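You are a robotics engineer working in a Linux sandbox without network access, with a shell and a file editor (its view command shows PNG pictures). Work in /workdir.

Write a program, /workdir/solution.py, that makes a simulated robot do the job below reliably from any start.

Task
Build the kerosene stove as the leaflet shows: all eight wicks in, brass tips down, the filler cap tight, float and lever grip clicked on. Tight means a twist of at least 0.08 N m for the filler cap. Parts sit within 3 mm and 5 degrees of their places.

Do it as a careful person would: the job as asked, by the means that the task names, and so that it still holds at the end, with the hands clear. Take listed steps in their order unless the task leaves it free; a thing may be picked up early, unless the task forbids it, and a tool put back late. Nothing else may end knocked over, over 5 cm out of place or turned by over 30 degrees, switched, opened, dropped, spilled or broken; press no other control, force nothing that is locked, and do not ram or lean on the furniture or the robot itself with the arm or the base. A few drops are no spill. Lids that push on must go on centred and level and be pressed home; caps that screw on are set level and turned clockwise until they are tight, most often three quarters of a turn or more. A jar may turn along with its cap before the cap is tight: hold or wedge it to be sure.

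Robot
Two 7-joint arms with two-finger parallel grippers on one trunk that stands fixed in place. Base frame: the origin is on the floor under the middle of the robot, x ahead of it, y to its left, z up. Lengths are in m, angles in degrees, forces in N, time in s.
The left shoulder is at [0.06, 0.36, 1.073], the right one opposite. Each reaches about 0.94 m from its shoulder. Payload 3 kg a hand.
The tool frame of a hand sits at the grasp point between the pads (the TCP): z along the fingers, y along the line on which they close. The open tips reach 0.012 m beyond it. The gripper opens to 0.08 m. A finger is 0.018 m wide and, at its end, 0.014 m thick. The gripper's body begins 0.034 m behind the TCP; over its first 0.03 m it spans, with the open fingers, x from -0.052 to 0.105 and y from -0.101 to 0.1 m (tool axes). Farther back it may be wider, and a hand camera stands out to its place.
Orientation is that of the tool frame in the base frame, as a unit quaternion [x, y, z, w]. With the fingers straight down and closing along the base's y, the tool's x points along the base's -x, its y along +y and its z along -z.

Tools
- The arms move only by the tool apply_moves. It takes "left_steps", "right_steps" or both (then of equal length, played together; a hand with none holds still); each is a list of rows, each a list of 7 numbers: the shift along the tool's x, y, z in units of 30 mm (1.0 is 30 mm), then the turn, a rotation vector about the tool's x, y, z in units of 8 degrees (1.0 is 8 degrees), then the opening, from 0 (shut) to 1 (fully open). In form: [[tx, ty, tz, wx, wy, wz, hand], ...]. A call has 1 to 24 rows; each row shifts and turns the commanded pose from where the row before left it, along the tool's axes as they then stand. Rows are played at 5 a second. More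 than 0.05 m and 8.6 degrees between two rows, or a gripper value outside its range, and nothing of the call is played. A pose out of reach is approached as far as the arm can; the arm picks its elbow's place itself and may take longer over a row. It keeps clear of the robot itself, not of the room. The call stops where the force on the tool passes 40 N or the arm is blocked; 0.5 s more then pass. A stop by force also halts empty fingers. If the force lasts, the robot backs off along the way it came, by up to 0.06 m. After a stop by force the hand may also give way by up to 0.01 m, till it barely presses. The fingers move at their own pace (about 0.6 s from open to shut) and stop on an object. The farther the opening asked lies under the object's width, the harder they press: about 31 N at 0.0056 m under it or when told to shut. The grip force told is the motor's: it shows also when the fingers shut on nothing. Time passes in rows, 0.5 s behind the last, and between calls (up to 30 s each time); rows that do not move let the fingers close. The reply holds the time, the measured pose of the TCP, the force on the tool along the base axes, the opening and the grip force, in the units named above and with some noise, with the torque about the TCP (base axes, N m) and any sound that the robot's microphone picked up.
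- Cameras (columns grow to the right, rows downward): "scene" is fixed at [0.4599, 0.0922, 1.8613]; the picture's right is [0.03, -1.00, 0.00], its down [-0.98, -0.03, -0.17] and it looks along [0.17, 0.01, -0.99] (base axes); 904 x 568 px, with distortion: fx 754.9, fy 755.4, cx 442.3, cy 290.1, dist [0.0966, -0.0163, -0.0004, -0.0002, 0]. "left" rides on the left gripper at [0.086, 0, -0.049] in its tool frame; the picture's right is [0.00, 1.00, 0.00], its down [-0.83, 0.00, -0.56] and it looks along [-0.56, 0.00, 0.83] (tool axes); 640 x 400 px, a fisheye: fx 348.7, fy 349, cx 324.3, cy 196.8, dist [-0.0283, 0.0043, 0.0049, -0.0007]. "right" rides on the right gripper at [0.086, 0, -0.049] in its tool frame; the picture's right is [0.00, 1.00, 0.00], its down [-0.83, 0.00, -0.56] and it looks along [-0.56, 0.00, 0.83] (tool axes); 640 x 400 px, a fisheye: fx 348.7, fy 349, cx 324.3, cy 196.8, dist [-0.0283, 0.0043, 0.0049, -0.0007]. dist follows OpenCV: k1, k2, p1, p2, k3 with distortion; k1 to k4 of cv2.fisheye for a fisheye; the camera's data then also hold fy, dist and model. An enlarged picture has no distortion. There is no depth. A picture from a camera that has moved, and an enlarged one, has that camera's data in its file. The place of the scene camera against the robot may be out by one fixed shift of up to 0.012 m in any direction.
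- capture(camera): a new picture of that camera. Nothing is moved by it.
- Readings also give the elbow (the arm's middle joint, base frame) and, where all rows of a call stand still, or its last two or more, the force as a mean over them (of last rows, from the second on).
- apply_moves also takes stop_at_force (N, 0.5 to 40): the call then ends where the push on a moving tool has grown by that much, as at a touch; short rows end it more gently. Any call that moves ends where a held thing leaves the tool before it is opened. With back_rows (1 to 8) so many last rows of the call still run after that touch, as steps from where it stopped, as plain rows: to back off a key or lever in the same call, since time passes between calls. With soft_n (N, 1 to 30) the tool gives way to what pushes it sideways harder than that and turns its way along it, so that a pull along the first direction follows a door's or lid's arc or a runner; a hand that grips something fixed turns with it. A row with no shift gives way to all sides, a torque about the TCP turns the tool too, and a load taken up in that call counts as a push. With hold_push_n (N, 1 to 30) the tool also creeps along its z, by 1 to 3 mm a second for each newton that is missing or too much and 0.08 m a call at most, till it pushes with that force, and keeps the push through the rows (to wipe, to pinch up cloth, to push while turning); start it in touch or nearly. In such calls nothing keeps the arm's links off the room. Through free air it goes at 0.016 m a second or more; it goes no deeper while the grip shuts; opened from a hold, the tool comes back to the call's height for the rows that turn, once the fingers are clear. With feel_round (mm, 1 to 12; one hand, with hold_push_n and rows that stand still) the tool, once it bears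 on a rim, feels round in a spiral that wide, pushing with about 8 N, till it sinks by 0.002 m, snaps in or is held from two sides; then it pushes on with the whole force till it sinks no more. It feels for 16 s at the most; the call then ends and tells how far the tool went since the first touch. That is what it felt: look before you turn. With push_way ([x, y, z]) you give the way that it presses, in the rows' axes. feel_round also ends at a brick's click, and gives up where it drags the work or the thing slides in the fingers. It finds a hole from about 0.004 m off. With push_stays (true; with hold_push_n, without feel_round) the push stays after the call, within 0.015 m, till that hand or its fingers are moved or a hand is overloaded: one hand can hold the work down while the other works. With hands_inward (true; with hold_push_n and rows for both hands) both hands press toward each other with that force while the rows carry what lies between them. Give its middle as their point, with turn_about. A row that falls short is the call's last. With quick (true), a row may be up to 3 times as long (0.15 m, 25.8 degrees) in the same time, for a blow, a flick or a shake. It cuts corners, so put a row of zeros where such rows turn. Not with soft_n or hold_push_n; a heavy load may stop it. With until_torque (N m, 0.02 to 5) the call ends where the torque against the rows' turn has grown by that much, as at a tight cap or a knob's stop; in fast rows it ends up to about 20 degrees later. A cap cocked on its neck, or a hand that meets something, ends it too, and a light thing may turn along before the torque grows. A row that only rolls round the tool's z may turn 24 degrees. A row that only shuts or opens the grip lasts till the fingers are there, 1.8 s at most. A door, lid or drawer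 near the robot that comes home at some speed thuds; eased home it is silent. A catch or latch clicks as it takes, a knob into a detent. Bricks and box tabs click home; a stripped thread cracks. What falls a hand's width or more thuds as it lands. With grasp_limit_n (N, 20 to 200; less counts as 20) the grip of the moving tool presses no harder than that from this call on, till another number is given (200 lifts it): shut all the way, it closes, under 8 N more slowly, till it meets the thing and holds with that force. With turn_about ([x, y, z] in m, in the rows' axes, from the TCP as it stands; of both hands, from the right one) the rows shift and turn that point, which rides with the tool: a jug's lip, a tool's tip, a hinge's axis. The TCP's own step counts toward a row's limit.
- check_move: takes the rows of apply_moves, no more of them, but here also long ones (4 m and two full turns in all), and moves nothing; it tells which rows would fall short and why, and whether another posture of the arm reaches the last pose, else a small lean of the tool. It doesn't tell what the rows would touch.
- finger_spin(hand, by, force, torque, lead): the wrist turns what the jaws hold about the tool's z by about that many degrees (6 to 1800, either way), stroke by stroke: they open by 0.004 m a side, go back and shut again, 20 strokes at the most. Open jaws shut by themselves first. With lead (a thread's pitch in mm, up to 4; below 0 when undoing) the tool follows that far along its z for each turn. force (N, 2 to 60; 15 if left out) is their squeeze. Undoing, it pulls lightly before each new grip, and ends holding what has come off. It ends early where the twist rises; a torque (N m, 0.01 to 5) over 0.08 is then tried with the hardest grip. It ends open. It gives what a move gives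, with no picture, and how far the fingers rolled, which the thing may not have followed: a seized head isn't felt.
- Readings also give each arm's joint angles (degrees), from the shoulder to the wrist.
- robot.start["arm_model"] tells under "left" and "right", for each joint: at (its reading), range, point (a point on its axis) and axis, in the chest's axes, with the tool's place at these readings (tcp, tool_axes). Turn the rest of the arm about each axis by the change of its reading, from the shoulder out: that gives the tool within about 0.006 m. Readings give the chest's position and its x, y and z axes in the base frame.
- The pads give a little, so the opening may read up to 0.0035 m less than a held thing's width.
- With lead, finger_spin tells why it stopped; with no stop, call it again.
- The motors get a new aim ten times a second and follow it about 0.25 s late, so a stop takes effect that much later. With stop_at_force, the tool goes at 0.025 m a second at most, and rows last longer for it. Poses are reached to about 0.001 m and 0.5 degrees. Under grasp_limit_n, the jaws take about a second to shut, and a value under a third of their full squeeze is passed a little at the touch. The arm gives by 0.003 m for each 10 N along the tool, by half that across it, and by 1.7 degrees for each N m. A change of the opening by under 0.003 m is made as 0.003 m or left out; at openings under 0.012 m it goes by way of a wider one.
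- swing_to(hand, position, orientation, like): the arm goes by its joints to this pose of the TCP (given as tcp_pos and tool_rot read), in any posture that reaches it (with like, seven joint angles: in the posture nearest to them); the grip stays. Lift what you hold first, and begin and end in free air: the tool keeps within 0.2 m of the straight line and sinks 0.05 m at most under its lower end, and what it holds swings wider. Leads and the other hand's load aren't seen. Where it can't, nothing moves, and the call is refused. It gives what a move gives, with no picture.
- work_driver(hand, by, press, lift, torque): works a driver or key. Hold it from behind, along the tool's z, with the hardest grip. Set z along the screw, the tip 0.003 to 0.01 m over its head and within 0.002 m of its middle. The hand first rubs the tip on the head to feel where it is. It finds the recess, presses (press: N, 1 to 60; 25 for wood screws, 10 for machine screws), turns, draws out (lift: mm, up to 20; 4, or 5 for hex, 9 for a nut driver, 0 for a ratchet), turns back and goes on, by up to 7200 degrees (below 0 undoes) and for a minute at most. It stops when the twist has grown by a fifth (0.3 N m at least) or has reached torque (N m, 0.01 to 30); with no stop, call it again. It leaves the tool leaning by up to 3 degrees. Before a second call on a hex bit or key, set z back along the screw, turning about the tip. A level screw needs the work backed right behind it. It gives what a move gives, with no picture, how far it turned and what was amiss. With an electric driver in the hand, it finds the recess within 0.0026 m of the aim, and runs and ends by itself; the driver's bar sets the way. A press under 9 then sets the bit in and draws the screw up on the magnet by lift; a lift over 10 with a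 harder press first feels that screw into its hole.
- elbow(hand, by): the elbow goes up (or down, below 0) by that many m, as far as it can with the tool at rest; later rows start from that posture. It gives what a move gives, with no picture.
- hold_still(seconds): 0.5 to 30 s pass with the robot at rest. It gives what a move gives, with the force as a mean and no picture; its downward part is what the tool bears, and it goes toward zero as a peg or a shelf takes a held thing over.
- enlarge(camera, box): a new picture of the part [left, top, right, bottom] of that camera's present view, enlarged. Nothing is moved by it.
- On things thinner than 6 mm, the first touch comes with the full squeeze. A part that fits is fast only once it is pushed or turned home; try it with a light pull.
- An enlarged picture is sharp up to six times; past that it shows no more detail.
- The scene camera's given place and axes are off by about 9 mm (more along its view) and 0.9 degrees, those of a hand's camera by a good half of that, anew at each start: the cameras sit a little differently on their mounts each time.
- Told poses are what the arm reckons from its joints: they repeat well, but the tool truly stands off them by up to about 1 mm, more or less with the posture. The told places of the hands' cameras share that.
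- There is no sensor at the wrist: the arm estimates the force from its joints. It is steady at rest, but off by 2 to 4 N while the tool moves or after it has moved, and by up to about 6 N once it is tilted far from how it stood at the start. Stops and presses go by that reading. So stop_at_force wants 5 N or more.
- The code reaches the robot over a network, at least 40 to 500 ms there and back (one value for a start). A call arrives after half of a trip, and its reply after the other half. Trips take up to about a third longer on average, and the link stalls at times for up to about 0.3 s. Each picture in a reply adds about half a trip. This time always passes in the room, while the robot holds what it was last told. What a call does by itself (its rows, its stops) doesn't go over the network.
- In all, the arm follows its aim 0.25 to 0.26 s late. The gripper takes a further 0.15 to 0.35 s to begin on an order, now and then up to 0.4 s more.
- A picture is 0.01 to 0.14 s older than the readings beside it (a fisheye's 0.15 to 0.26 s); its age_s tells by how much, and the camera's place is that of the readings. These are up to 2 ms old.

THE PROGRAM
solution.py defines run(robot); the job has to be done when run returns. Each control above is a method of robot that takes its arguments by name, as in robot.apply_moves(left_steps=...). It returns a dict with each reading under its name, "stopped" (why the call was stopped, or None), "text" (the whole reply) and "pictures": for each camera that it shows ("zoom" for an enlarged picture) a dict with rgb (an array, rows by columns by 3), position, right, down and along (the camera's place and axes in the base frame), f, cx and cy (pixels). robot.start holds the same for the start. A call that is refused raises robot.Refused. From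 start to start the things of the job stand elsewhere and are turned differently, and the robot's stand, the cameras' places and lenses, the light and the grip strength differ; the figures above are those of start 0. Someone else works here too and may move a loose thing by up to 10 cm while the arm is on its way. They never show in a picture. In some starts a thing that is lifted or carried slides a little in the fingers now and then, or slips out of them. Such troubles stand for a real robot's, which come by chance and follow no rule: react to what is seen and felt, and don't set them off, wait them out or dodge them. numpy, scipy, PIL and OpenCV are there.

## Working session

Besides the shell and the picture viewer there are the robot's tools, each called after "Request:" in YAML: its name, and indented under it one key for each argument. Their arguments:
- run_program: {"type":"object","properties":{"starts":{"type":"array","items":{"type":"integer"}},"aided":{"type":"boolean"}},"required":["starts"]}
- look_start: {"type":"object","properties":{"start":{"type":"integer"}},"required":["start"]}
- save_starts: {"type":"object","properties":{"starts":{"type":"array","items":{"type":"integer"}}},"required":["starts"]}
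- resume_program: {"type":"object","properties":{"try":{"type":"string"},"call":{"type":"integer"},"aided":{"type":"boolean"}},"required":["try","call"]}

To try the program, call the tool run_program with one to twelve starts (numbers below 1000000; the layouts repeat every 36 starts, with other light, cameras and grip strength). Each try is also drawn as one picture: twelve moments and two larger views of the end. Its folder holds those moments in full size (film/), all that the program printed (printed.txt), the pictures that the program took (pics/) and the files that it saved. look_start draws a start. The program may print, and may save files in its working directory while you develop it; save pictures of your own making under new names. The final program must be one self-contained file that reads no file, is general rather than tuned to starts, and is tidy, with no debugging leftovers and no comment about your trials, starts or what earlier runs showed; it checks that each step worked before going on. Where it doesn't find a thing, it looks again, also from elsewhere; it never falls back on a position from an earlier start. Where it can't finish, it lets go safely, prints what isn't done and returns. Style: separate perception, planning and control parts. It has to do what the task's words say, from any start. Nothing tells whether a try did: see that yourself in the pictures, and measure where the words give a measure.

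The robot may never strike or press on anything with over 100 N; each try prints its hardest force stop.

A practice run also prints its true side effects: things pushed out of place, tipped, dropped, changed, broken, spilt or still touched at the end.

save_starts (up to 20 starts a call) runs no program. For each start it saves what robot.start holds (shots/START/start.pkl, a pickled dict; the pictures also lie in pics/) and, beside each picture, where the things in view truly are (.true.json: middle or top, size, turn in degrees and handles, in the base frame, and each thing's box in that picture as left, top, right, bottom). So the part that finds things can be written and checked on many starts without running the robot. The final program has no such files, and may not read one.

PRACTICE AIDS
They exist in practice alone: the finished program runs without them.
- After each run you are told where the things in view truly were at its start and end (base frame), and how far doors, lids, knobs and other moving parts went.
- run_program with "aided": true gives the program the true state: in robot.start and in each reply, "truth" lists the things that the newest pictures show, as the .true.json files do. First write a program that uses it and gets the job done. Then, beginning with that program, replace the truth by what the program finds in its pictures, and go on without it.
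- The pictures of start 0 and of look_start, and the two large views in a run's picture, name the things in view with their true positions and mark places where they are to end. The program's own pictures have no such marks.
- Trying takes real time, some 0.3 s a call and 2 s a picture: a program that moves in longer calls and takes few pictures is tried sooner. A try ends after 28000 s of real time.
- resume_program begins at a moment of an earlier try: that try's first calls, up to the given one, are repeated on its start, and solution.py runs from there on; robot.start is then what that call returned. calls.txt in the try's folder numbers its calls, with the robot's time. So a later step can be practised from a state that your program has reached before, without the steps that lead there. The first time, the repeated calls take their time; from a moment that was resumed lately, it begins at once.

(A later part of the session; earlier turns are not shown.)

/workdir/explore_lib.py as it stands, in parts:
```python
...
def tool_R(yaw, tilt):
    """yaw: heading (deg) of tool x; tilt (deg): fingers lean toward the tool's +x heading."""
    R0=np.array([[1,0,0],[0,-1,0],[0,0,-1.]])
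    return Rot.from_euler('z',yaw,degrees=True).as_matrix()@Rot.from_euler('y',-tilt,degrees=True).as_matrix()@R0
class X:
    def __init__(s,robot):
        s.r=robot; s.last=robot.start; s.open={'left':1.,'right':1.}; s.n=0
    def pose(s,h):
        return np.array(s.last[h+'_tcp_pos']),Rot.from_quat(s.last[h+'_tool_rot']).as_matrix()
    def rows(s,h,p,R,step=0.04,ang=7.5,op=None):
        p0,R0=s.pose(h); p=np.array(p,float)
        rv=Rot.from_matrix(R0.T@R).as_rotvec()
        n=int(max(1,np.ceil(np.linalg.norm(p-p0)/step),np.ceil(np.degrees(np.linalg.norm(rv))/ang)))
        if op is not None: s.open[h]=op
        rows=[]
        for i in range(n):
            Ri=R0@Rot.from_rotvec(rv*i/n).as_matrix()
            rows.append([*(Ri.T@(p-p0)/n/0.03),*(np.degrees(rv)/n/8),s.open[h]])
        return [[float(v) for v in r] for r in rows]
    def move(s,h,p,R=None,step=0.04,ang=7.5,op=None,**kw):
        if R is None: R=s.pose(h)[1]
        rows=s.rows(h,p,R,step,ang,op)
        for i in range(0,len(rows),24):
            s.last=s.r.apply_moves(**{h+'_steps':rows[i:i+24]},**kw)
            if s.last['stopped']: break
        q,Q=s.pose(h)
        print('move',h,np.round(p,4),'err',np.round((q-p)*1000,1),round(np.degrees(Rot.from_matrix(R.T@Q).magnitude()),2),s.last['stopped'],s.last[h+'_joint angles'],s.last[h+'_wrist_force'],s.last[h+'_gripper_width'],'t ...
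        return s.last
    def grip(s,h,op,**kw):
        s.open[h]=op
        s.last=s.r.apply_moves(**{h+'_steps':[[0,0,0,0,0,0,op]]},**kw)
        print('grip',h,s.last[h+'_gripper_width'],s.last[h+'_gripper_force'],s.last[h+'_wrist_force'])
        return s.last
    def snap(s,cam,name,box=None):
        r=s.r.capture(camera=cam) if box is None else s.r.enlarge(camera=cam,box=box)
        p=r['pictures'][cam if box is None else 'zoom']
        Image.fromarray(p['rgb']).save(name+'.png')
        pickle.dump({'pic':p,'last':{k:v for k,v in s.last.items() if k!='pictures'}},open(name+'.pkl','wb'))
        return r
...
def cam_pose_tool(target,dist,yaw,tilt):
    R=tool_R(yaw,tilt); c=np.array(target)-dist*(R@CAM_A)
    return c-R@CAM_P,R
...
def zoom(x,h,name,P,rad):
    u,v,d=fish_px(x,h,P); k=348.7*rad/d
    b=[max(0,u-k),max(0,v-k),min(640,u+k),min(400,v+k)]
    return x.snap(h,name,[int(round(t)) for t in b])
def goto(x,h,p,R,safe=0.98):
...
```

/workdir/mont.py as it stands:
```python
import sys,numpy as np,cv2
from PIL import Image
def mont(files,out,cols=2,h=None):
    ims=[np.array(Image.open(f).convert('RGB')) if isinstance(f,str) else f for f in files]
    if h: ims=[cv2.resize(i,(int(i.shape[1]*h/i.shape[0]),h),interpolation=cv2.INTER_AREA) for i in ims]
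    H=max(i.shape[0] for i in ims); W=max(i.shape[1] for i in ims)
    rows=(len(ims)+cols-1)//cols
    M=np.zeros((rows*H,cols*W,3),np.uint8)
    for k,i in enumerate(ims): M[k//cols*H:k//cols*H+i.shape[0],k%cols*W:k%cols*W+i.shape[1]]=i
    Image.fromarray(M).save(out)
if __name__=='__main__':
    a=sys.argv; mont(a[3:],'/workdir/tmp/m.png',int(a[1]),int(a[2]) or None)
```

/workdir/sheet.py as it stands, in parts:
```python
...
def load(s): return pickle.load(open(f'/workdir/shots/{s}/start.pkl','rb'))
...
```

View /workdir/tmp/m.png

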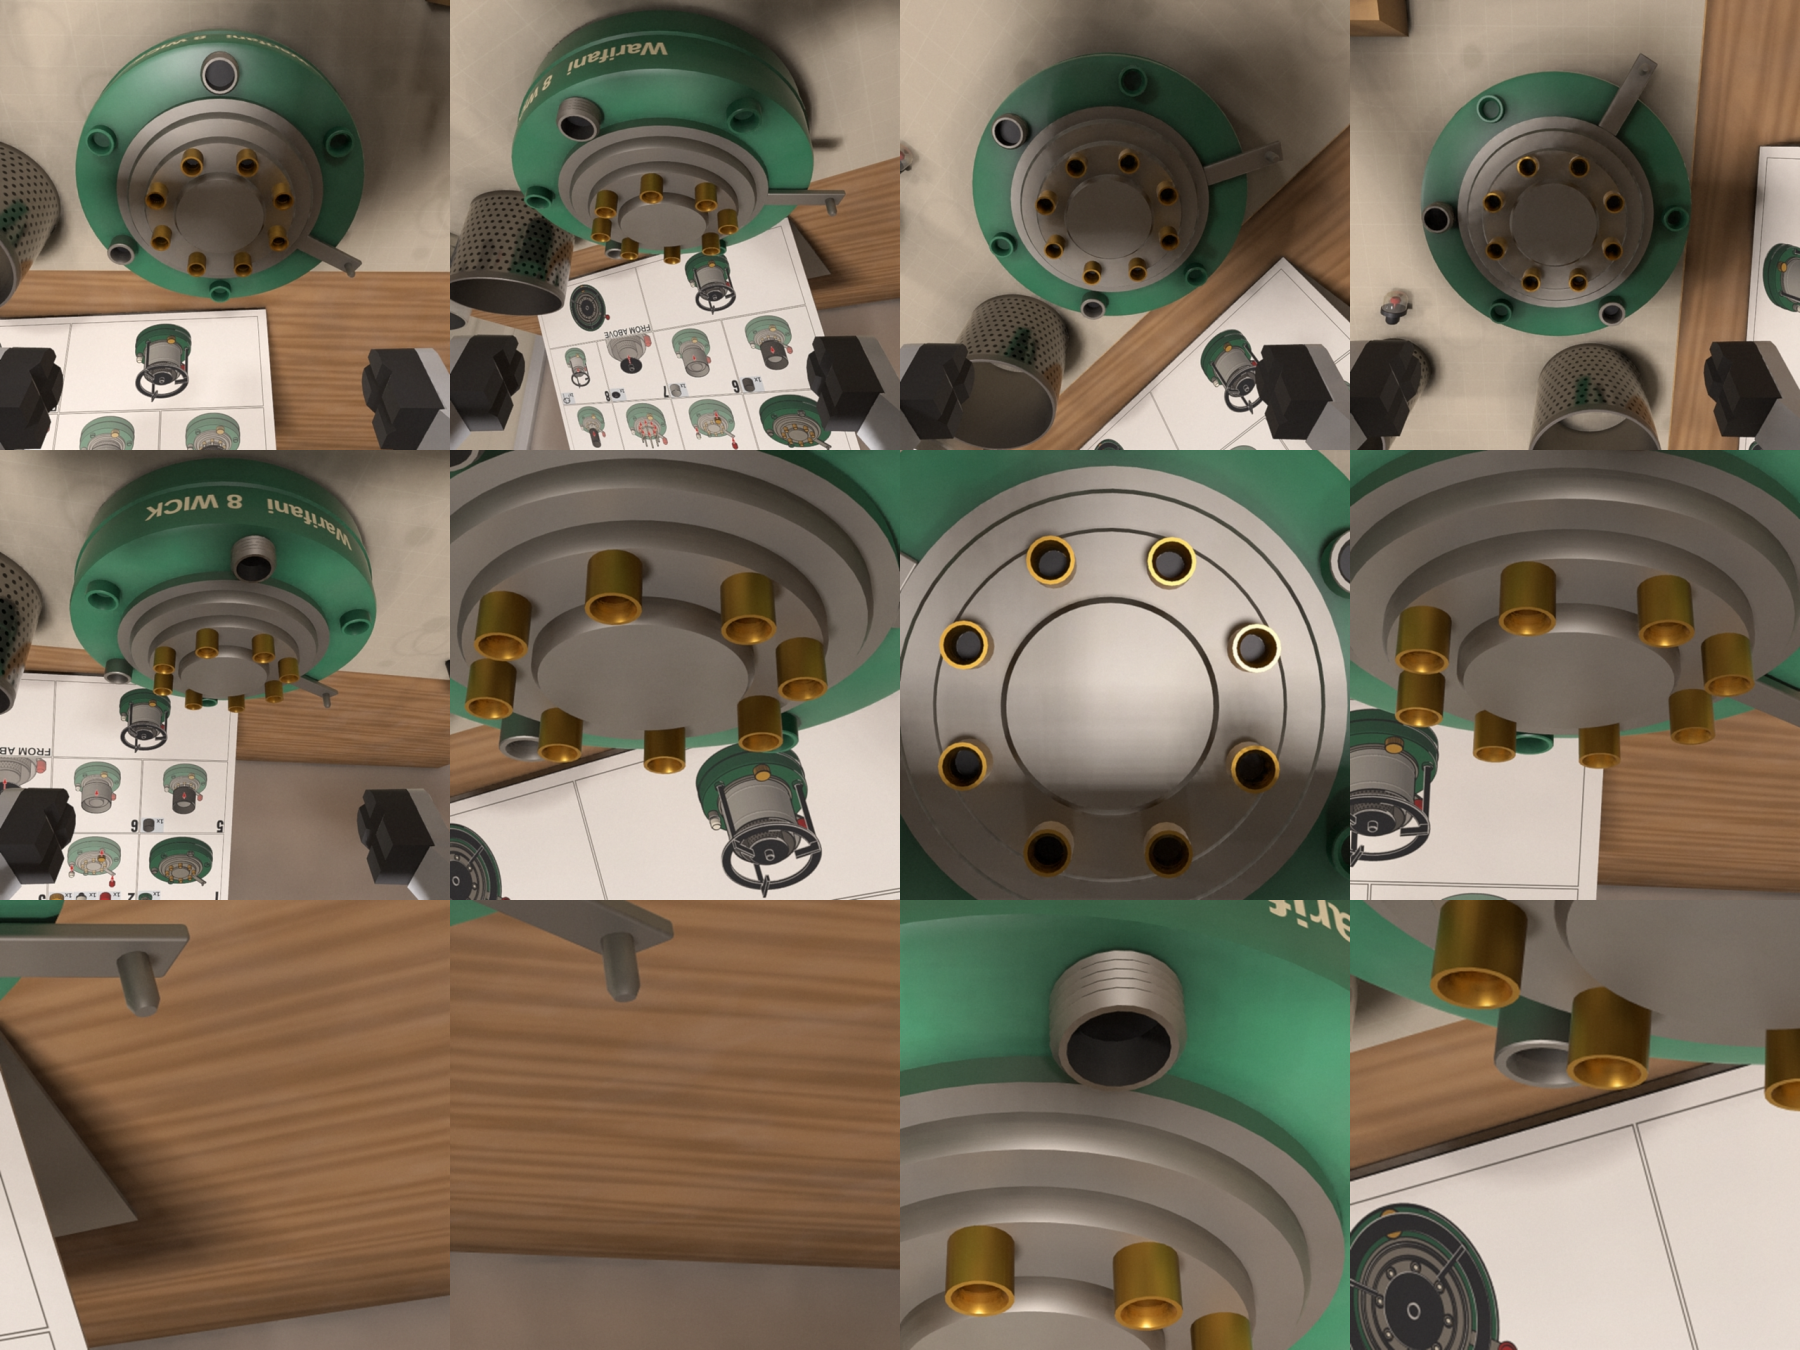

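```bash
cd /workdir; cat > meas.py <<'E'
import numpy as np, pickle, cv2
from scipy.spatial.transform import Rotation as Rot
from scipy.optimize import least_squares
from scipy.ndimage import map_coordinates
from PIL import Image
class V:
    def __init__(s,f):
        d=pickle.load(open(f,'rb')); p=d['pic']; s.last=d['last']; s.rgb=p['rgb']; s.p=p
        A=np.array([p['right'],p['down'],p['along']]); u,_,vt=np.linalg.svd(A); s.A0=u@vt; s.c0=np.array(p['position'])
        s.f,s.cx,s.cy=p['f'],p['cx'],p['cy']; s.set(np.zeros(6))
        s.im=cv2.GaussianBlur(np.sqrt(s.rgb.astype(np.float32))*16,(0,0),0.8)
    def set(s,m):
        s.A=Rot.from_rotvec(m[3:6]).as_matrix()@s.A0; s.c=s.c0+s.A0.T@m[:3]
    def proj(s,P):
        q=(np.asarray(P)-s.c)@s.A.T
        return np.stack([s.cx+s.f*q[...,0]/q[...,2],s.cy+s.f*q[...,1]/q[...,2]],-1)
    def ray(s,uv):
        uv=np.asarray(uv,float); d=np.stack([(uv[...,0]-s.cx)/s.f,(uv[...,1]-s.cy)/s.f,np.ones(uv.shape[:-1])],-1)@s.A
        return d/np.linalg.norm(d,axis=-1,keepdims=True)
    def at_z(s,uv,z):
        d=s.ray(uv); return s.c+d*((z-s.c[2])/d[...,2])[...,None]
def circ(c,r,n=40):
    a=np.arange(n)*2*np.pi/n
    return np.asarray(c)+r*np.stack([np.cos(a),np.sin(a),0*a],1)
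def edges(v,uv,nr,w):
    t=np.arange(-w-1,w+1.01,0.5)
    X=uv[:,None,0]+nr[:,None,0]*t; Y=uv[:,None,1]+nr[:,None,1]*t
    S=cv2.remap(v.im,X.astype(np.float32),Y.astype(np.float32),cv2.INTER_CUBIC,borderMode=cv2.BORDER_REPLICATE)
    g=np.linalg.norm(S[:,2:]-S[:,:-2],axis=2); t=t[1:-1]
    k=np.argmax(g[:,1:-1],1)+1; i=np.arange(len(k))
    a,b,c=g[i,k-1],g[i,k],g[i,k+1]
    ok=(b>=a)&(b>=c)&(b>3)&(uv.min(1)>3)&(uv[:,0]<v.rgb.shape[1]-3)&(uv[:,1]<v.rgb.shape[0]-3)
    o=t[k]+0.25*(a-c)/np.minimum(a-2*b+c,-1e-6)
    return uv+nr*o[:,None],ok,b
def draw(v,curves,scale=1,col=(255,0,255)):
    im=cv2.resize(v.rgb,None,fx=scale,fy=scale,interpolation=cv2.INTER_CUBIC).copy()
    for P in curves:
        for u in v.proj(P):
            q=np.round((u+0.5)*scale-0.5).astype(int)
            if 0<=q[0]<im.shape[1] and 0<=q[1]<im.shape[0]: im[q[1],q[0]]=col
    return im
E
cat > m1.py <<'E'
from meas import *
d='runs/006_start13/'
k=640/450
obs={ 'v0':dict(t157=(247,165),t202=(192,164),t112=(282,200),t67=(279,243),t22=(243,269),t337=(197,268),t292=(162,243),t247=(158,199),neck=(220,75),s240=(100,142),s120=(338,145),s0=(220,293),fl=(120,254),pin=(352,273)),
 'v3':{n:(a-1350,b) for n,(a,b) in dict(t112=(1527,168),t67=(1578,168),t22=(1614,203),t337=(1612,251),t292=(1576,284),t247=(1530,284),t202=(1495,251),t157=(1492,203),neck=(1435,218),s120=(1490,107),s0=(1676,219),s240=(1498,313),fl=(1613,316),pin=(1645,67)).items()},
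 'v1':{n:(a-450,b) for n,(a,b) in dict(t157=(651,197),t112=(706,201),t202=(604,212),neck=(577,125),s120=(744,117),s240=(537,200),pin=(832,212)).items()},
 'v7':{n:(a,b-450) for n,(a,b) in dict(t202=(207,651),t157=(263,656),neck=(254,567),s240=(103,601),s120=(355,626),fl=(116,677),pin=(327,706)).items()}}
Vs={n:V(d+n+'.pkl') for n in obs}
names=sorted(obs['v0'])
def res(x):
    r=[]
    for n,v in Vs.items():
        v.set(x[:6])
        for f,uv in obs[n].items(): r+=list(v.proj(x[6+3*names.index(f):9+3*names.index(f)])-np.array(uv)*k)
    return np.r_[r,x[:3]/0.005,x[3:6]/0.009]
x=least_squares(res,np.r_[np.zeros(6),np.tile([0.65,-0.03,0.82],len(names))]).x
print(x[:6],np.std(res(x)))
P=x[6:].reshape(-1,3); c=P[[i for i,n in enumerate(names) if n[0]=='t']].mean(0); print(c)
for n,p in zip(names,P): q=p-c; print(n,np.round(np.hypot(q[0],q[1])*1000,1),np.round(np.degrees(np.arctan2(q[1],q[0])),1),np.round(p[2]*1000,1))
E
python3 m1.py
```

```text
[ 0.00238961  0.00117495  0.00319698  0.00054404 -0.00486622  0.00133356] 0.9491947133351439
[ 0.6396781  -0.02943685  0.83469823]
fl 84.4 -59.7 813.6
neck 82.3 179.9 813.6
pin 112.3 59.8 818.5
s0 85.4 -0.2 809.0
s120 83.9 119.3 808.9
s240 84.0 -120.5 811.4
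t112 40.5 112.0 832.4
t157 40.9 157.9 834.6
t202 41.4 -157.3 834.6
t22 41.6 22.2 834.2
t247 40.8 -112.8 834.9
t292 39.9 -68.3 837.4
t337 41.2 -22.4 834.0
t67 40.9 67.4 835.4
```

```bash
cd /workdir; cat > m2.py <<'E'
from meas import *
import glob,mont
d='runs/006_start13/'
Vs={f.split('/')[-1][:-4]:V(f) for f in sorted(glob.glob(d+'v*.pkl'))}
par=dict(x=640,y=-29.7,yaw=0,Rt=41,zt=834.6,rto=6.5,rti=5.2,Rs=84,zs=809.5,rso=8.5,rsi=6.8,Rn=82.3,zn=813.6,rni=8,rno=10,Rf=84,af=-60,zf=813.6,rfo=9.5,rfi=7.5,
  rb=28,zb=830,r1=47,z1=822,r2=60.5,z2=814,r3=70,z3=806.5,rT=98,zT=795, Rp=112.3,ap=60,zp=818.5,rp=1.8)
keys=list(par)
def pol(p,R,a,z): a=np.radians(a+p['yaw']); return np.array([p['x']+R*np.cos(a),p['y']+R*np.sin(a),z])
def model(p):
    C={}
    for k in range(8):
        c=pol(p,p['Rt'],22.5+45*k,p['zt']); C[f'to{k}']=circ(c,p['rto'],20); C[f'ti{k}']=circ(c,p['rti'],20)
    for k in range(3):
        c=pol(p,p['Rs'],120*k,p['zs']); C[f'so{k}']=circ(c,p['rso'],24); C[f'si{k}']=circ(c,p['rsi'],24)
    c=pol(p,p['Rn'],180,p['zn']); C['ni']=circ(c,p['rni'],30); C['no']=circ(c,p['rno'],30)
    c=pol(p,p['Rf'],p['af'],p['zf']); C['fi']=circ(c,p['rfi'],30); C['fo']=circ(c,p['rfo'],30)
    C['pin']=circ(pol(p,p['Rp'],p['ap'],p['zp']),p['rp'],16)
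    for n in 'b123T': C[n]=circ(pol(p,0,0,p['z'+n]),p['r'+n],120)
    return {k:v/1000 for k,v in C.items()}
m=np.array([0.00238961,0.00117495,0.00319698,0.00054404,-0.00486622,0.00133356])
import sys
x=np.r_[m*1000,[par[k] for k in keys]]; x0=x.copy()
def allp(x):
    C=model(dict(zip(keys,x[6:]))); P=np.vstack(list(C.values())); T=np.vstack([np.roll(c,-1,0)-np.roll(c,1,0) for c in C.values()])
    return P,T,np.concatenate([[k]*len(c) for k,c in C.items()])
for w in [1.2,0.8,0.6,0.6,0.5,0.5]:
    P,T,lab=allp(x); O={}
    big=np.isin(lab,list('b123T'))
    for n,v in Vs.items():
        v.set(x[:6]/1000); uv=v.proj(P); t=v.proj(P+T*1e-3)-uv; t/=np.linalg.norm(t,axis=1,keepdims=True); nr=np.stack([t[:,1],-t[:,0]],1)
        px=v.f/np.linalg.norm(P.mean(0)-v.c)/1000
        e,ok,g=edges(v,uv,nr,max(1.5,np.round(w*px*2)/2))
        e2,ok2,g2=edges(v,uv,nr,max(1.5,np.round(w*px*4)/2))
        e[big]=e2[big]; ok[big]=ok2[big]
        O[n]=(e,nr,ok,px)
    def res(x):
        P,_,_=allp(x); r=[]
        for n,v in Vs.items():
            v.set(x[:6]/1000); e,nr,ok,px=O[n]; r.append((((v.proj(P)-e)*nr).sum(1)/px)[ok])
        return np.concatenate(r+[(x-x0)*0.01])
    s=least_squares(res,x,loss='cauchy',f_scale=0.15,max_nfev=15); x=s.x
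    print(w,np.median(abs(s.fun)),len(s.fun))
print(x[:6].round(2)); print({k:round(float(v),2) for k,v in zip(keys,x[6:])})
C=model(dict(zip(keys,x[6:])))
mont.mont([draw(Vs[n],C.values(),1,(255,0,255)) for n in ['v1','v5z','v7z','v7neck','v1lever','v3']],'tmp/m.png',3)
E
python3 m2.py
```

```text
1.2 0.194449563201142 15269
0.8 0.1429610374846557 14980
0.6 0.13116196562696525 15346
0.6 0.13134992773468684 15438
0.5 0.12478903071610373 15326
0.5 0.12478807766805518 15321
[ 2.09  0.76 -2.15  2.91 -6.01  4.1 ]
{'x': 639.96, 'y': -29.62, 'yaw': 0.17, 'Rt': 42.05, 'zt': 835.63, 'rto': 6.4, 'rti': 5.24, 'Rs': 85.39, 'zs': 810.74, 'rso': 8.12, 'rsi': 8.11, 'Rn': 84.06, 'zn': 814.76, 'rni': 8.13, 'rno': 9.6, 'Rf': 84.06, 'af': -59.99, 'zf': 815.39, 'rfo': 9.85, 'rfi': 7.59, 'rb': 28.08, 'zb': 830.58, 'r1': 48.47, 'z1': 823.73, 'r2': 60.68, 'z2': 816.74, 'r3': 70.12, 'z3': 809.69, 'rT': 99.02, 'zT': 802.56, 'Rp': 114.14, 'ap': 59.98, 'zp': 820.38, 'rp': 1.97}
```

View /workdir/tmp/m.png

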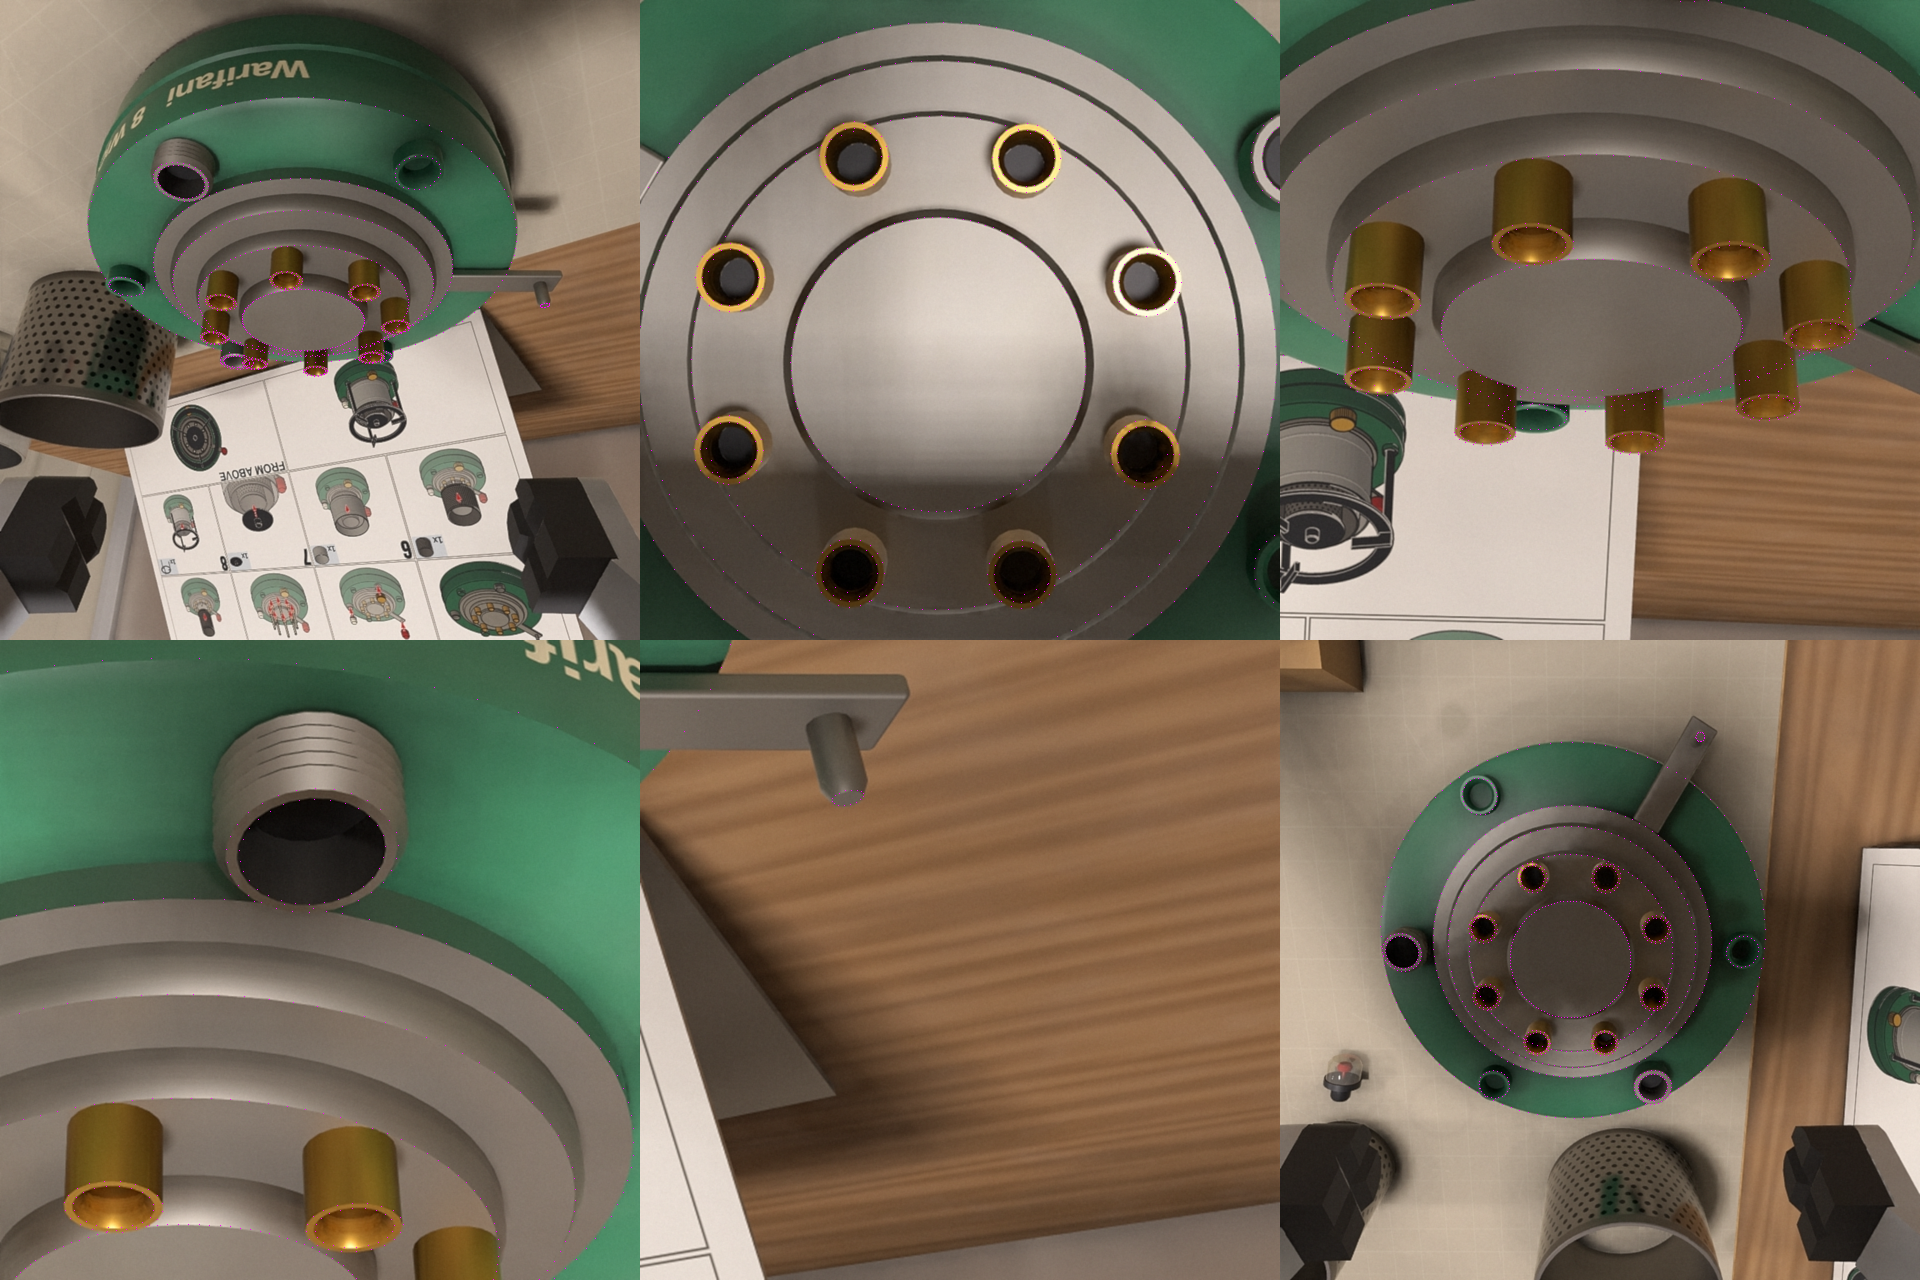

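```bash
cd /workdir
cat > body.py <<'E'
def run(robot):
    x=X(robot)
    def show(tag): print(tag,x.last['t'],x.last['left_tcp_pos'],x.last['left_tool_rot'],x.last['left_wrist_force'],x.last['left_gripper_width'])
    x.move('right',[0.40,-0.3,1.1])
    p,R=x.pose('left'); show('start')
    for k in range(2):
        x.last=robot.apply_moves(left_steps=[[-1.5 if k==0 else 1.5,0,0,0,0,0,1]]*3); show('fast')
        for i in range(3):
            x.last=robot.apply_moves(left_steps=[[0,0,0,0,0,0,1]]); show('zero')
        x.last=robot.hold_still(seconds=1); show('hold')
    for i in range(4):
        x.last=robot.apply_moves(left_steps=[[0.01,0,0,0,0,0,1]]); show('tiny')
    goto(x,'left',[0.471,0.118,0.95],tool_R(0,0))
    for op in (1,0.5,0.2,0):
        x.grip('left',op); x.snap('left',f'fing{op}',[130,230,510,400])
    x.grip('left',0.3)
    # right camera watches from the side
    S=np.array([0.471,0.0,0.95])
    p,R=cam_pose_tool(S+[0,0,-0.01],0.2,-90,-45)
    goto(x,'left',S,tool_R(0,0))
    x.move('right',[0.45,-0.3,1.0],tool_R(-135,0))
    x.move('right',p+[0,-0.04,0],R)
    zoom(x,'right','sideA',S+[0,0,0.02],0.12)
    x.move('left',S,tool_R(90,0))
    zoom(x,'right','sideB',S+[0,0,0.02],0.12)
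    zoom(x,'right','sideBz',S+[0,0,0.01],0.04)
    x.move('left',S,tool_R(0,0))
    def inspect(name,P,dz,op,rad,yaw=0):
        goto(x,'left',P+np.array([0,0,0.06]),tool_R(yaw,0),safe=0.95)
        x.grip('left',op)
        zoom(x,'left',name+'_pre',P,rad)
        x.move('left',P,step=0.015)
        x.grip('left',0)
        x.move('left',[P[0],P[1],0.95],step=0.02)
        x.move('left',S,tool_R(0,0))
        zoom(x,'left',name+'_own',S+[0,0,dz],rad)
        zoom(x,'right',name+'_side',S+[0,0,dz],rad)
        x.move('left',S+[0,0,0.08])
        zoom(x,'right',name+'_under',S+[0,0,dz+0.08],rad)
        x.move('left',[P[0],P[1],0.95],tool_R(yaw,0))
        x.move('left',P+[0,0,0.0005],step=0.015)
        x.grip('left',op)
        x.move('left',P+[0,0,0.06])
    inspect('wick',np.array([0.471,0.118,0.839]),-0.04,0.3,0.055)
    inspect('grip',np.array([0.418,0.203,0.767]),-0.005,0.5,0.025,yaw=90)
E
cat explore_lib.py body.py > solution.py
```

```text
(no output)
```

Request:
run_program:
  starts: [13]

```text
start 13: the program ran to its end; ended at 93 s after 74 calls; force stops 2, the hardest at 41 N; side effects: none; picture: runs/007_start13/film.png
truly, at the start (base frame, m): stove wick middle [0.471, 0.232, 0.797], turned -90.0 degrees; stove wick middle [0.509, 0.232, 0.797], turned -90.0 degrees; stove wick middle [0.471, 0.194, 0.797], turned -90.0 degrees; stove wick middle [0.509, 0.194, 0.797], turned -90.0 degrees; stove wick middle [0.471, 0.156, 0.797], turned -90.0 degrees; stove wick middle [0.509, 0.156, 0.797], turned -90.0 degrees; stove wick middle [0.471, 0.118, 0.797], turned -90.0 degrees; stove wick middle [0.509, 0.118, 0.797], turned -90.0 degrees; inner sleeve middle [0.481, -0.195, 0.796], turned 110.0 degrees; outer sleeve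 middle [0.67, -0.22, 0.794], turned -90.0 degrees; heat jacket middle [0.66, -0.38, 0.792], turned -90.0 degrees; flame plate middle [0.454, -0.358, 0.761], turned -118.0 degrees; pot stand middle [0.685, 0.302, 0.821], turned -41.0 degrees; filler cap middle [0.409, 0.263, 0.755], turned -131.0 degrees; oil float middle [0.491, -0.126, 0.762], turned 141.0 degrees; lever grip middle [0.418, 0.203, 0.762], turned -29.0 degrees
truly, at the end (base frame, m): stove wick middle [0.471, 0.232, 0.797], turned -90.0 degrees; stove wick middle [0.509, 0.232, 0.797], turned -90.0 degrees; stove wick middle [0.471, 0.194, 0.797], turned -90.0 degrees; stove wick middle [0.509, 0.194, 0.797], turned -90.0 degrees; stove wick middle [0.471, 0.156, 0.797], turned -90.0 degrees; stove wick middle [0.509, 0.156, 0.797], turned -90.0 degrees; stove wick middle [0.471, 0.118, 0.797], turned -90.0 degrees; stove wick middle [0.509, 0.118, 0.797], turned -90.0 degrees; inner sleeve middle [0.481, -0.195, 0.796], turned 110.0 degrees; outer sleeve middle [0.67, -0.22, 0.794], turned -90.0 degrees; heat jacket middle [0.66, -0.38, 0.792], turned -90.0 degrees; flame plate middle [0.454, -0.358, 0.761], turned -118.0 degrees; pot stand middle [0.685, 0.302, 0.821], turned -41.0 degrees; filler cap middle [0.409, 0.263, 0.755], turned -131.0 degrees; oil float middle [0.491, -0.126, 0.762], turned 141.0 degrees; lever grip middle [0.418, 0.203, 0.762], turned -29.0 degrees
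61 t 54.6
move left [0.471 0.    0.95 ] err [0.4 0.7 0.2] 0.32 None [35.6, 8.9, 5.6, 126.4, -1.2, 45.0, -138.0] [-1.7, 0.4, 0.1] 0.0061 t 56.6
move left [0.471 0.    1.03 ] err [ 0.  -0.9 -0.5] 0.0 None [35.0, 2.5, 6.3, 121.8, -0.4, 56.0, -138.5] [0.9, 0.7, -2.1] 0.0061 t 59.0
move left [0.471 0.118 0.95 ] err [-0.5 -0.4 -0.3] 0.43 None [29.1, -1.7, 1.4, 140.6, 0.1, 40.8, -149.7] [-0.3, 0.4, -0.8] 0.0061 t 60.8
move left [0.471  0.118  0.8395] err [ 0.1  0.4 -0.2] 0.16 None [31.6, 13.4, -1.0, 142.0, 0.6, 24.3, -150.1] [-0.4, 0.8, 0.5] 0.0061 t 63.7
grip left 0.024 0.1 [-0.3, 0.9, 0.6]
move left [0.471 0.118 0.899] err [-0.1  0.   0.9] 0.11 None [31.1, 4.5, -0.6, 142.0, 0.0, 33.1, -149.7] [-0.4, 1.9, -1.9] 0.024 t 66.2
move left [0.4709 0.118  0.95  ] err [-0.2  0.2 -0.6] 0.11 None [30.8, -1.7, -0.3, 140.6, 0.0, 40.8, -149.6] [-1.7, 0.8, -1.3] 0.024 t 67.2
move left [0.418 0.203 0.95 ] err [0.  1.1 0.7] 0.4 None [20.6, -15.8, 3.0, 155.9, 1.8, 39.9, -67.7] [-1.8, 1.3, 0.9] 0.024 t 70.3
move left [0.418 0.203 0.827] err [ 0.2 -0.2 -0.2] 0.26 None [20.0, 6.1, 3.4, 157.3, -2.0, 16.8, -64.8] [-0.4, 1.5, -1.3] 0.024 t 71.7
grip left 0.04 0.1 [-0.1, 2.0, -1.8]
move left [0.418 0.203 0.767] err [ 3.2 -1.8 37.4] 3.57 stopped in row 4 (left hand): the force on the tool passed its limit at 41 N (the readings are from after the stop); the commanded pose is now the measured one [22.6, 11.0, 0.1, 158.0, -6.6, 7.6, -60.7] [-4.4, 1.1, 2.6] 0.0394 t 76.0
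grip left 0.0 19.1 [-1.7, 1.2, 1.6]
move left [0.418 0.203 0.95 ] err [ 0.5  0.1 -0.9] 0.27 None [21.6, -16.6, 2.4, 157.8, -0.3, 36.0, -65.7] [-0.1, -0.1, -2.6] 0.0 t 79.3
move left [0.471 0.    0.95 ] err [ 0.4 -0.   0.9] 0.54 None [33.6, 8.9, 7.6, 126.4, -1.2, 44.9, -138.3] [-0.1, 2.9, -1.6] 0.0 t 82.5
move left [0.471 0.    1.03 ] err [-0.2 -0.1  0. ] 0.28 None [32.9, 2.1, 8.3, 122.2, 0.0, 55.6, -138.9] [-1.5, 2.0, -2.6] 0.0 t 84.2
move left [0.418 0.203 0.95 ] err [-0.8  1.1  0.2] 0.36 None [19.3, -16.0, 4.5, 156.1, 2.0, 39.8, -67.6] [0.0, -0.1, -2.8] 0.0 t 87.7
move left [0.418  0.203  0.7675] err [ 1.4  0.3 41.6] 0.46 stopped in row 12 (left hand): the force on the tool passed its limit at 40 N (the readings are from after the stop); the commanded pose is now the measured one [19.1, 9.8, 3.7, 156.8, -3.5, 13.5, -63.8] [-0.9, -0.4, -0.3] 0.0093 t 90.6
grip left 0.04 0.0 [-1.0, 0.0, -2.8]
move left [0.418 0.203 0.827] err [-0.5  0.4 -0.7] 0.0 None [18.7, 6.0, 4.6, 157.5, -2.3, 16.7, -64.5] [0.2, -0.1, -3.4] 0.04 t 92.7
```

```bash
cd /workdir/runs/007_start13; head -22 printed.txt | cut -c1-150; python3 ../../mont.py 4 480 fing1.png fing0.2.png sideA.png sideB.png sideBz.png wick_pre.png wick_own.png wick_side.png
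```

```text
move right [ 0.4 -0.3  1.1] err [-0.1 -0.6 -0.8] 0.28 None [13.0, -38.3, -2.8, 150.1, -1.7, 68.0, 11.4] [0.4, 0.7, -1.2] 0.08 t 1.8
start 1.8 [0.4693, 0.3779, 1.0677] [-0.001, 1.0, 0.0, 0.0] [-0.5, 0.4, 0.5] 0.08
fast 2.9 [0.6047, 0.3784, 1.0688] [0.0, 1.0, 0.0, -0.002] [-2.0, 0.8, -1.9] 0.08
zero 3.7 [0.6047, 0.3781, 1.0681] [-0.001, 1.0, 0.0, 0.0] [0.4, 1.5, -1.8] 0.08
zero 4.5 [0.6046, 0.3781, 1.0683] [-0.001, 1.0, 0.0, 0.0] [0.5, 1.4, -1.9] 0.08
zero 5.2 [0.6046, 0.3781, 1.0683] [-0.001, 1.0, 0.0, 0.0] [0.6, 1.5, -1.8] 0.08
hold 6.8 [0.6046, 0.3781, 1.0683] [-0.001, 1.0, 0.0, 0.0] [0.3, 1.6, -1.8] 0.08
fast 8.0 [0.4697, 0.3772, 1.0673] [-0.001, 1.0, 0.0, 0.003] [0.7, 0.7, 0.2] 0.08
zero 8.7 [0.4693, 0.3773, 1.0676] [0.0, 1.0, 0.0, 0.0] [0.0, 0.5, -0.1] 0.08
zero 9.5 [0.4694, 0.3773, 1.0676] [0.0, 1.0, 0.0, 0.0] [0.0, 0.6, -0.2] 0.08
zero 10.3 [0.4694, 0.3773, 1.0676] [0.0, 1.0, 0.0, 0.0] [-0.1, 0.6, 0.0] 0.08
hold 11.8 [0.4694, 0.3773, 1.0676] [0.0, 1.0, 0.0, 0.0] [0.0, 0.6, -0.1] 0.08
tiny 12.6 [0.4694, 0.3773, 1.0676] [0.0, 1.0, 0.0, 0.0] [0.1, 0.4, -0.3] 0.08
tiny 13.4 [0.4694, 0.3773, 1.0676] [0.0, 1.0, 0.0, 0.0] [-0.1, 0.5, 0.0] 0.08
tiny 14.1 [0.4684, 0.3778, 1.0685] [-0.001, 1.0, 0.0, 0.0] [0.6, -0.6, -0.3] 0.08
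tiny 14.9 [0.4685, 0.3777, 1.0685] [-0.001, 1.0, 0.0, 0.0] [0.6, -0.6, -0.3] 0.08
move left [0.4698 0.2478 1.0242] err [-0.6  0.1 -0.3] 0.34 None [16.9, -17.8, -1.6, 145.2, -0.7, 52.7, -74.3] [0.0, 1.6, -0.6] 0.08 t 18.1
move left [0.471 0.118 0.98 ] err [0.5 0.  0.6] 0.32 None [32.0, -4.8, -1.5, 138.8, -0.6, 46.0, -149.0] [-1.6, 2.8, 0.0] 0.08 t 21.1
move left [0.471 0.118 0.95 ] err [-0.2  0.1 -0.1] 0.26 None [31.9, -1.6, -1.5, 140.4, 0.2, 41.1, -149.8] [-1.0, -0.5, -0.5] 0.08 t 21.9
grip left 0.08 0.1 [-0.9, -0.7, -0.7]
grip left 0.04 0.1 [-0.9, -0.8, -0.8]
grip left 0.016 0.1 [-0.9, -0.6, -0.9]
```

View /workdir/tmp/m.png

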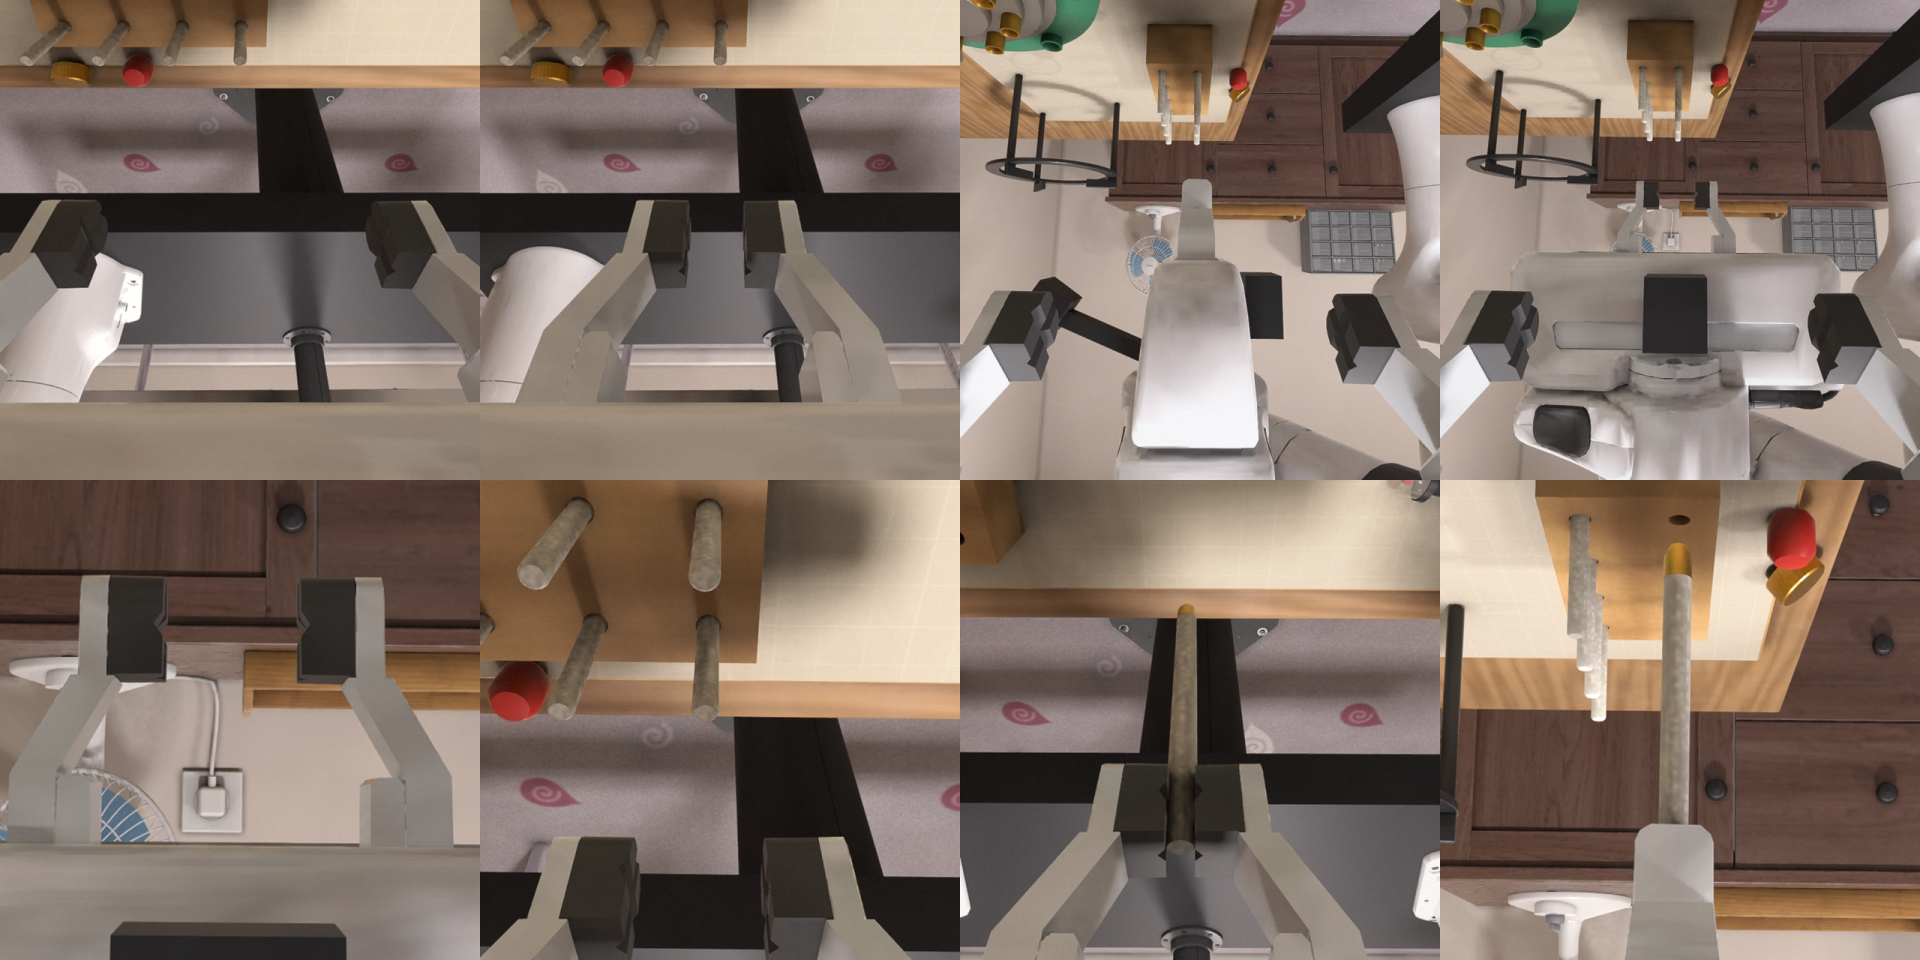

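```bash
cd /workdir
python3 - <<'E'
s=open('/workdir/explore_lib.py').read()
s=s.replace("s.open={'left':1.,'right':1.}; s.n=0","s.open={h:min(1,s.last[h+'_gripper_width']/0.08) if s.last[h+'_gripper_force']<5 else 0 for h in ('left','right')}; s.cmd={h:s.pose(h) for h in ('left','right')}")
s=s.replace("p0,R0=s.pose(h); p=np.array(p,float)","p0,R0=s.cmd[h]; p=np.array(p,float)")
s=s.replace("if R is None: R=s.pose(h)[1]","if R is None: R=s.cmd[h][1]")
s=s.replace("        q,Q=s.pose(h)\n        print('move'","        q,Q=s.pose(h); s.cmd[h]=(q,Q) if s.last['stopped'] else (np.array(p,float),R)\n        if s.last['stopped'] or kw or np.linalg.norm(q-p)>0.002 or 'sound' in s.last['text']: print(extra(s.last),'move'")
s+='''
def extra(r):
    return {k:v for k,v in r.items() if k not in ('text','pictures','stopped','t','truth') and not k.startswith(('left_','right_','chest','left joints','right joints'))}
def truth(x,name):
    r=x.r.capture(camera='scene')
    print('TRUTH',[(t['name'],t['centre'],t['yaw'],t['tilt'],t['foot_top_z']) for t in r['truth'] if t['name'] in name])
def pol(T,R,a,z): return np.array([T[0]+R*np.cos(np.radians(a)),T[1]+R*np.sin(np.radians(a)),z])
def raw(x,h,rows,**kw):
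    x.last=x.r.apply_moves(**{h+'_steps':rows},**kw); x.cmd[h]=x.pose(h); L=x.last
    print('raw',kw,L['stopped'],extra(L),L[h+'_tcp_pos'],L[h+'_wrist_force'],L[h+'_torque'],L[h+'_gripper_width'],L['t'])
'''
open('/workdir/explore_lib.py','w').write(s)
E
cat > body.py <<'E'
def run(robot):
    x=X(robot); T=[0.69,-0.13]; h='right'
    S=np.array([0.5,-0.08,0.99])
    p,R=cam_pose_tool(S,0.17,90,-45)
    x.move('left',[0.45,0.3,1.05],tool_R(135,0)); x.move('right',[0.45,-0.3,1.05],tool_R(135,0))
    x.move('left',p+[0,0.1,0],R)
    def pick(name,P,dz,op,rad,yaw=180):
        goto(x,h,P+np.array([0,0,0.06]),tool_R(yaw,0),safe=0.95)
        x.grip(h,op)
        zoom(x,h,name+'_pre',P,rad)
        x.move(h,P,step=0.015)
        x.grip(h,0)
        x.move(h,[P[0],P[1],0.99],step=0.02)
        x.move(h,S,tool_R(90,0))
        zoom(x,h,name+'_own',S+[0,0,dz],rad)
        x.move('left',p,R)
        zoom(x,'left',name+'_side',S+[0,0,dz],rad)
        x.move(h,S+[0,0,0.02],tool_R(90,50))
        zoom(x,'left',name+'_under',S+[0,-dz,0.02+dz*0.6],rad)
        x.move('left',p+[0,0.1,0],R)
        x.move(h,S,tool_R(135,0))
    def put(name,P,z0,z1,op):
        x.move(h,[P[0],P[1],0.95],tool_R(180,0)); x.move(h,[P[0],P[1],z0],step=0.02)
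        zoom(x,h,name+'_over',[P[0],P[1],z0-0.015],0.03)
        for k in range(2):
            x.move(h,[P[0],P[1],z1],step=0.004,stop_at_force=[6,22][k])
    pick('grip',np.array([0.54,-0.26,0.767]),-0.005,0.5,0.025,yaw=90)
    put('grip',pol(T,0.114,60,0),0.842,0.815,0.5); x.grip(h,0.45); x.move(h,x.cmd[h][0]+[0,0,0.1]); truth(x,['lever grip'])
    pick('float',np.array([0.54,-0.21,0.776]),-0.008,0.5,0.025,yaw=90)
    put('float',pol(T,0.084,-60,0),0.846,0.82,0.5); x.grip(h,0.4); x.move(h,x.cmd[h][0]+[0,0,0.1]); truth(x,['oil float'])
    pick('cap',np.array([0.47,-0.368,0.765]),-0.007,0.6,0.025,yaw=90)
    P=pol(T,0.084,180,0)
    x.move(h,[P[0],P[1],0.95],tool_R(90,0)); x.move(h,[P[0],P[1],0.835],step=0.02)
    zoom(x,h,'cap_over',[P[0],P[1],0.82],0.03)
    x.move(h,[P[0],P[1],0.815],step=0.004,stop_at_force=6)
    truth(x,['filler cap'])
    x.last=robot.finger_spin(hand=h,by=900,force=30,torque=0.15,lead=2); print(x.last['stopped'],extra(x.last),x.last['text']); x.cmd[h]=x.pose(h); x.open[h]=x.last['right_gripper_width']/0.08
    x.move(h,x.cmd[h][0]+[0,0,0.1]); truth(x,['filler cap'])
    pick('plate',np.array([0.567,-0.476,0.774]),-0.012,0.5,0.045,yaw=135)
E
cat explore_lib.py body.py > solution.py
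```

```text
(no output)
```

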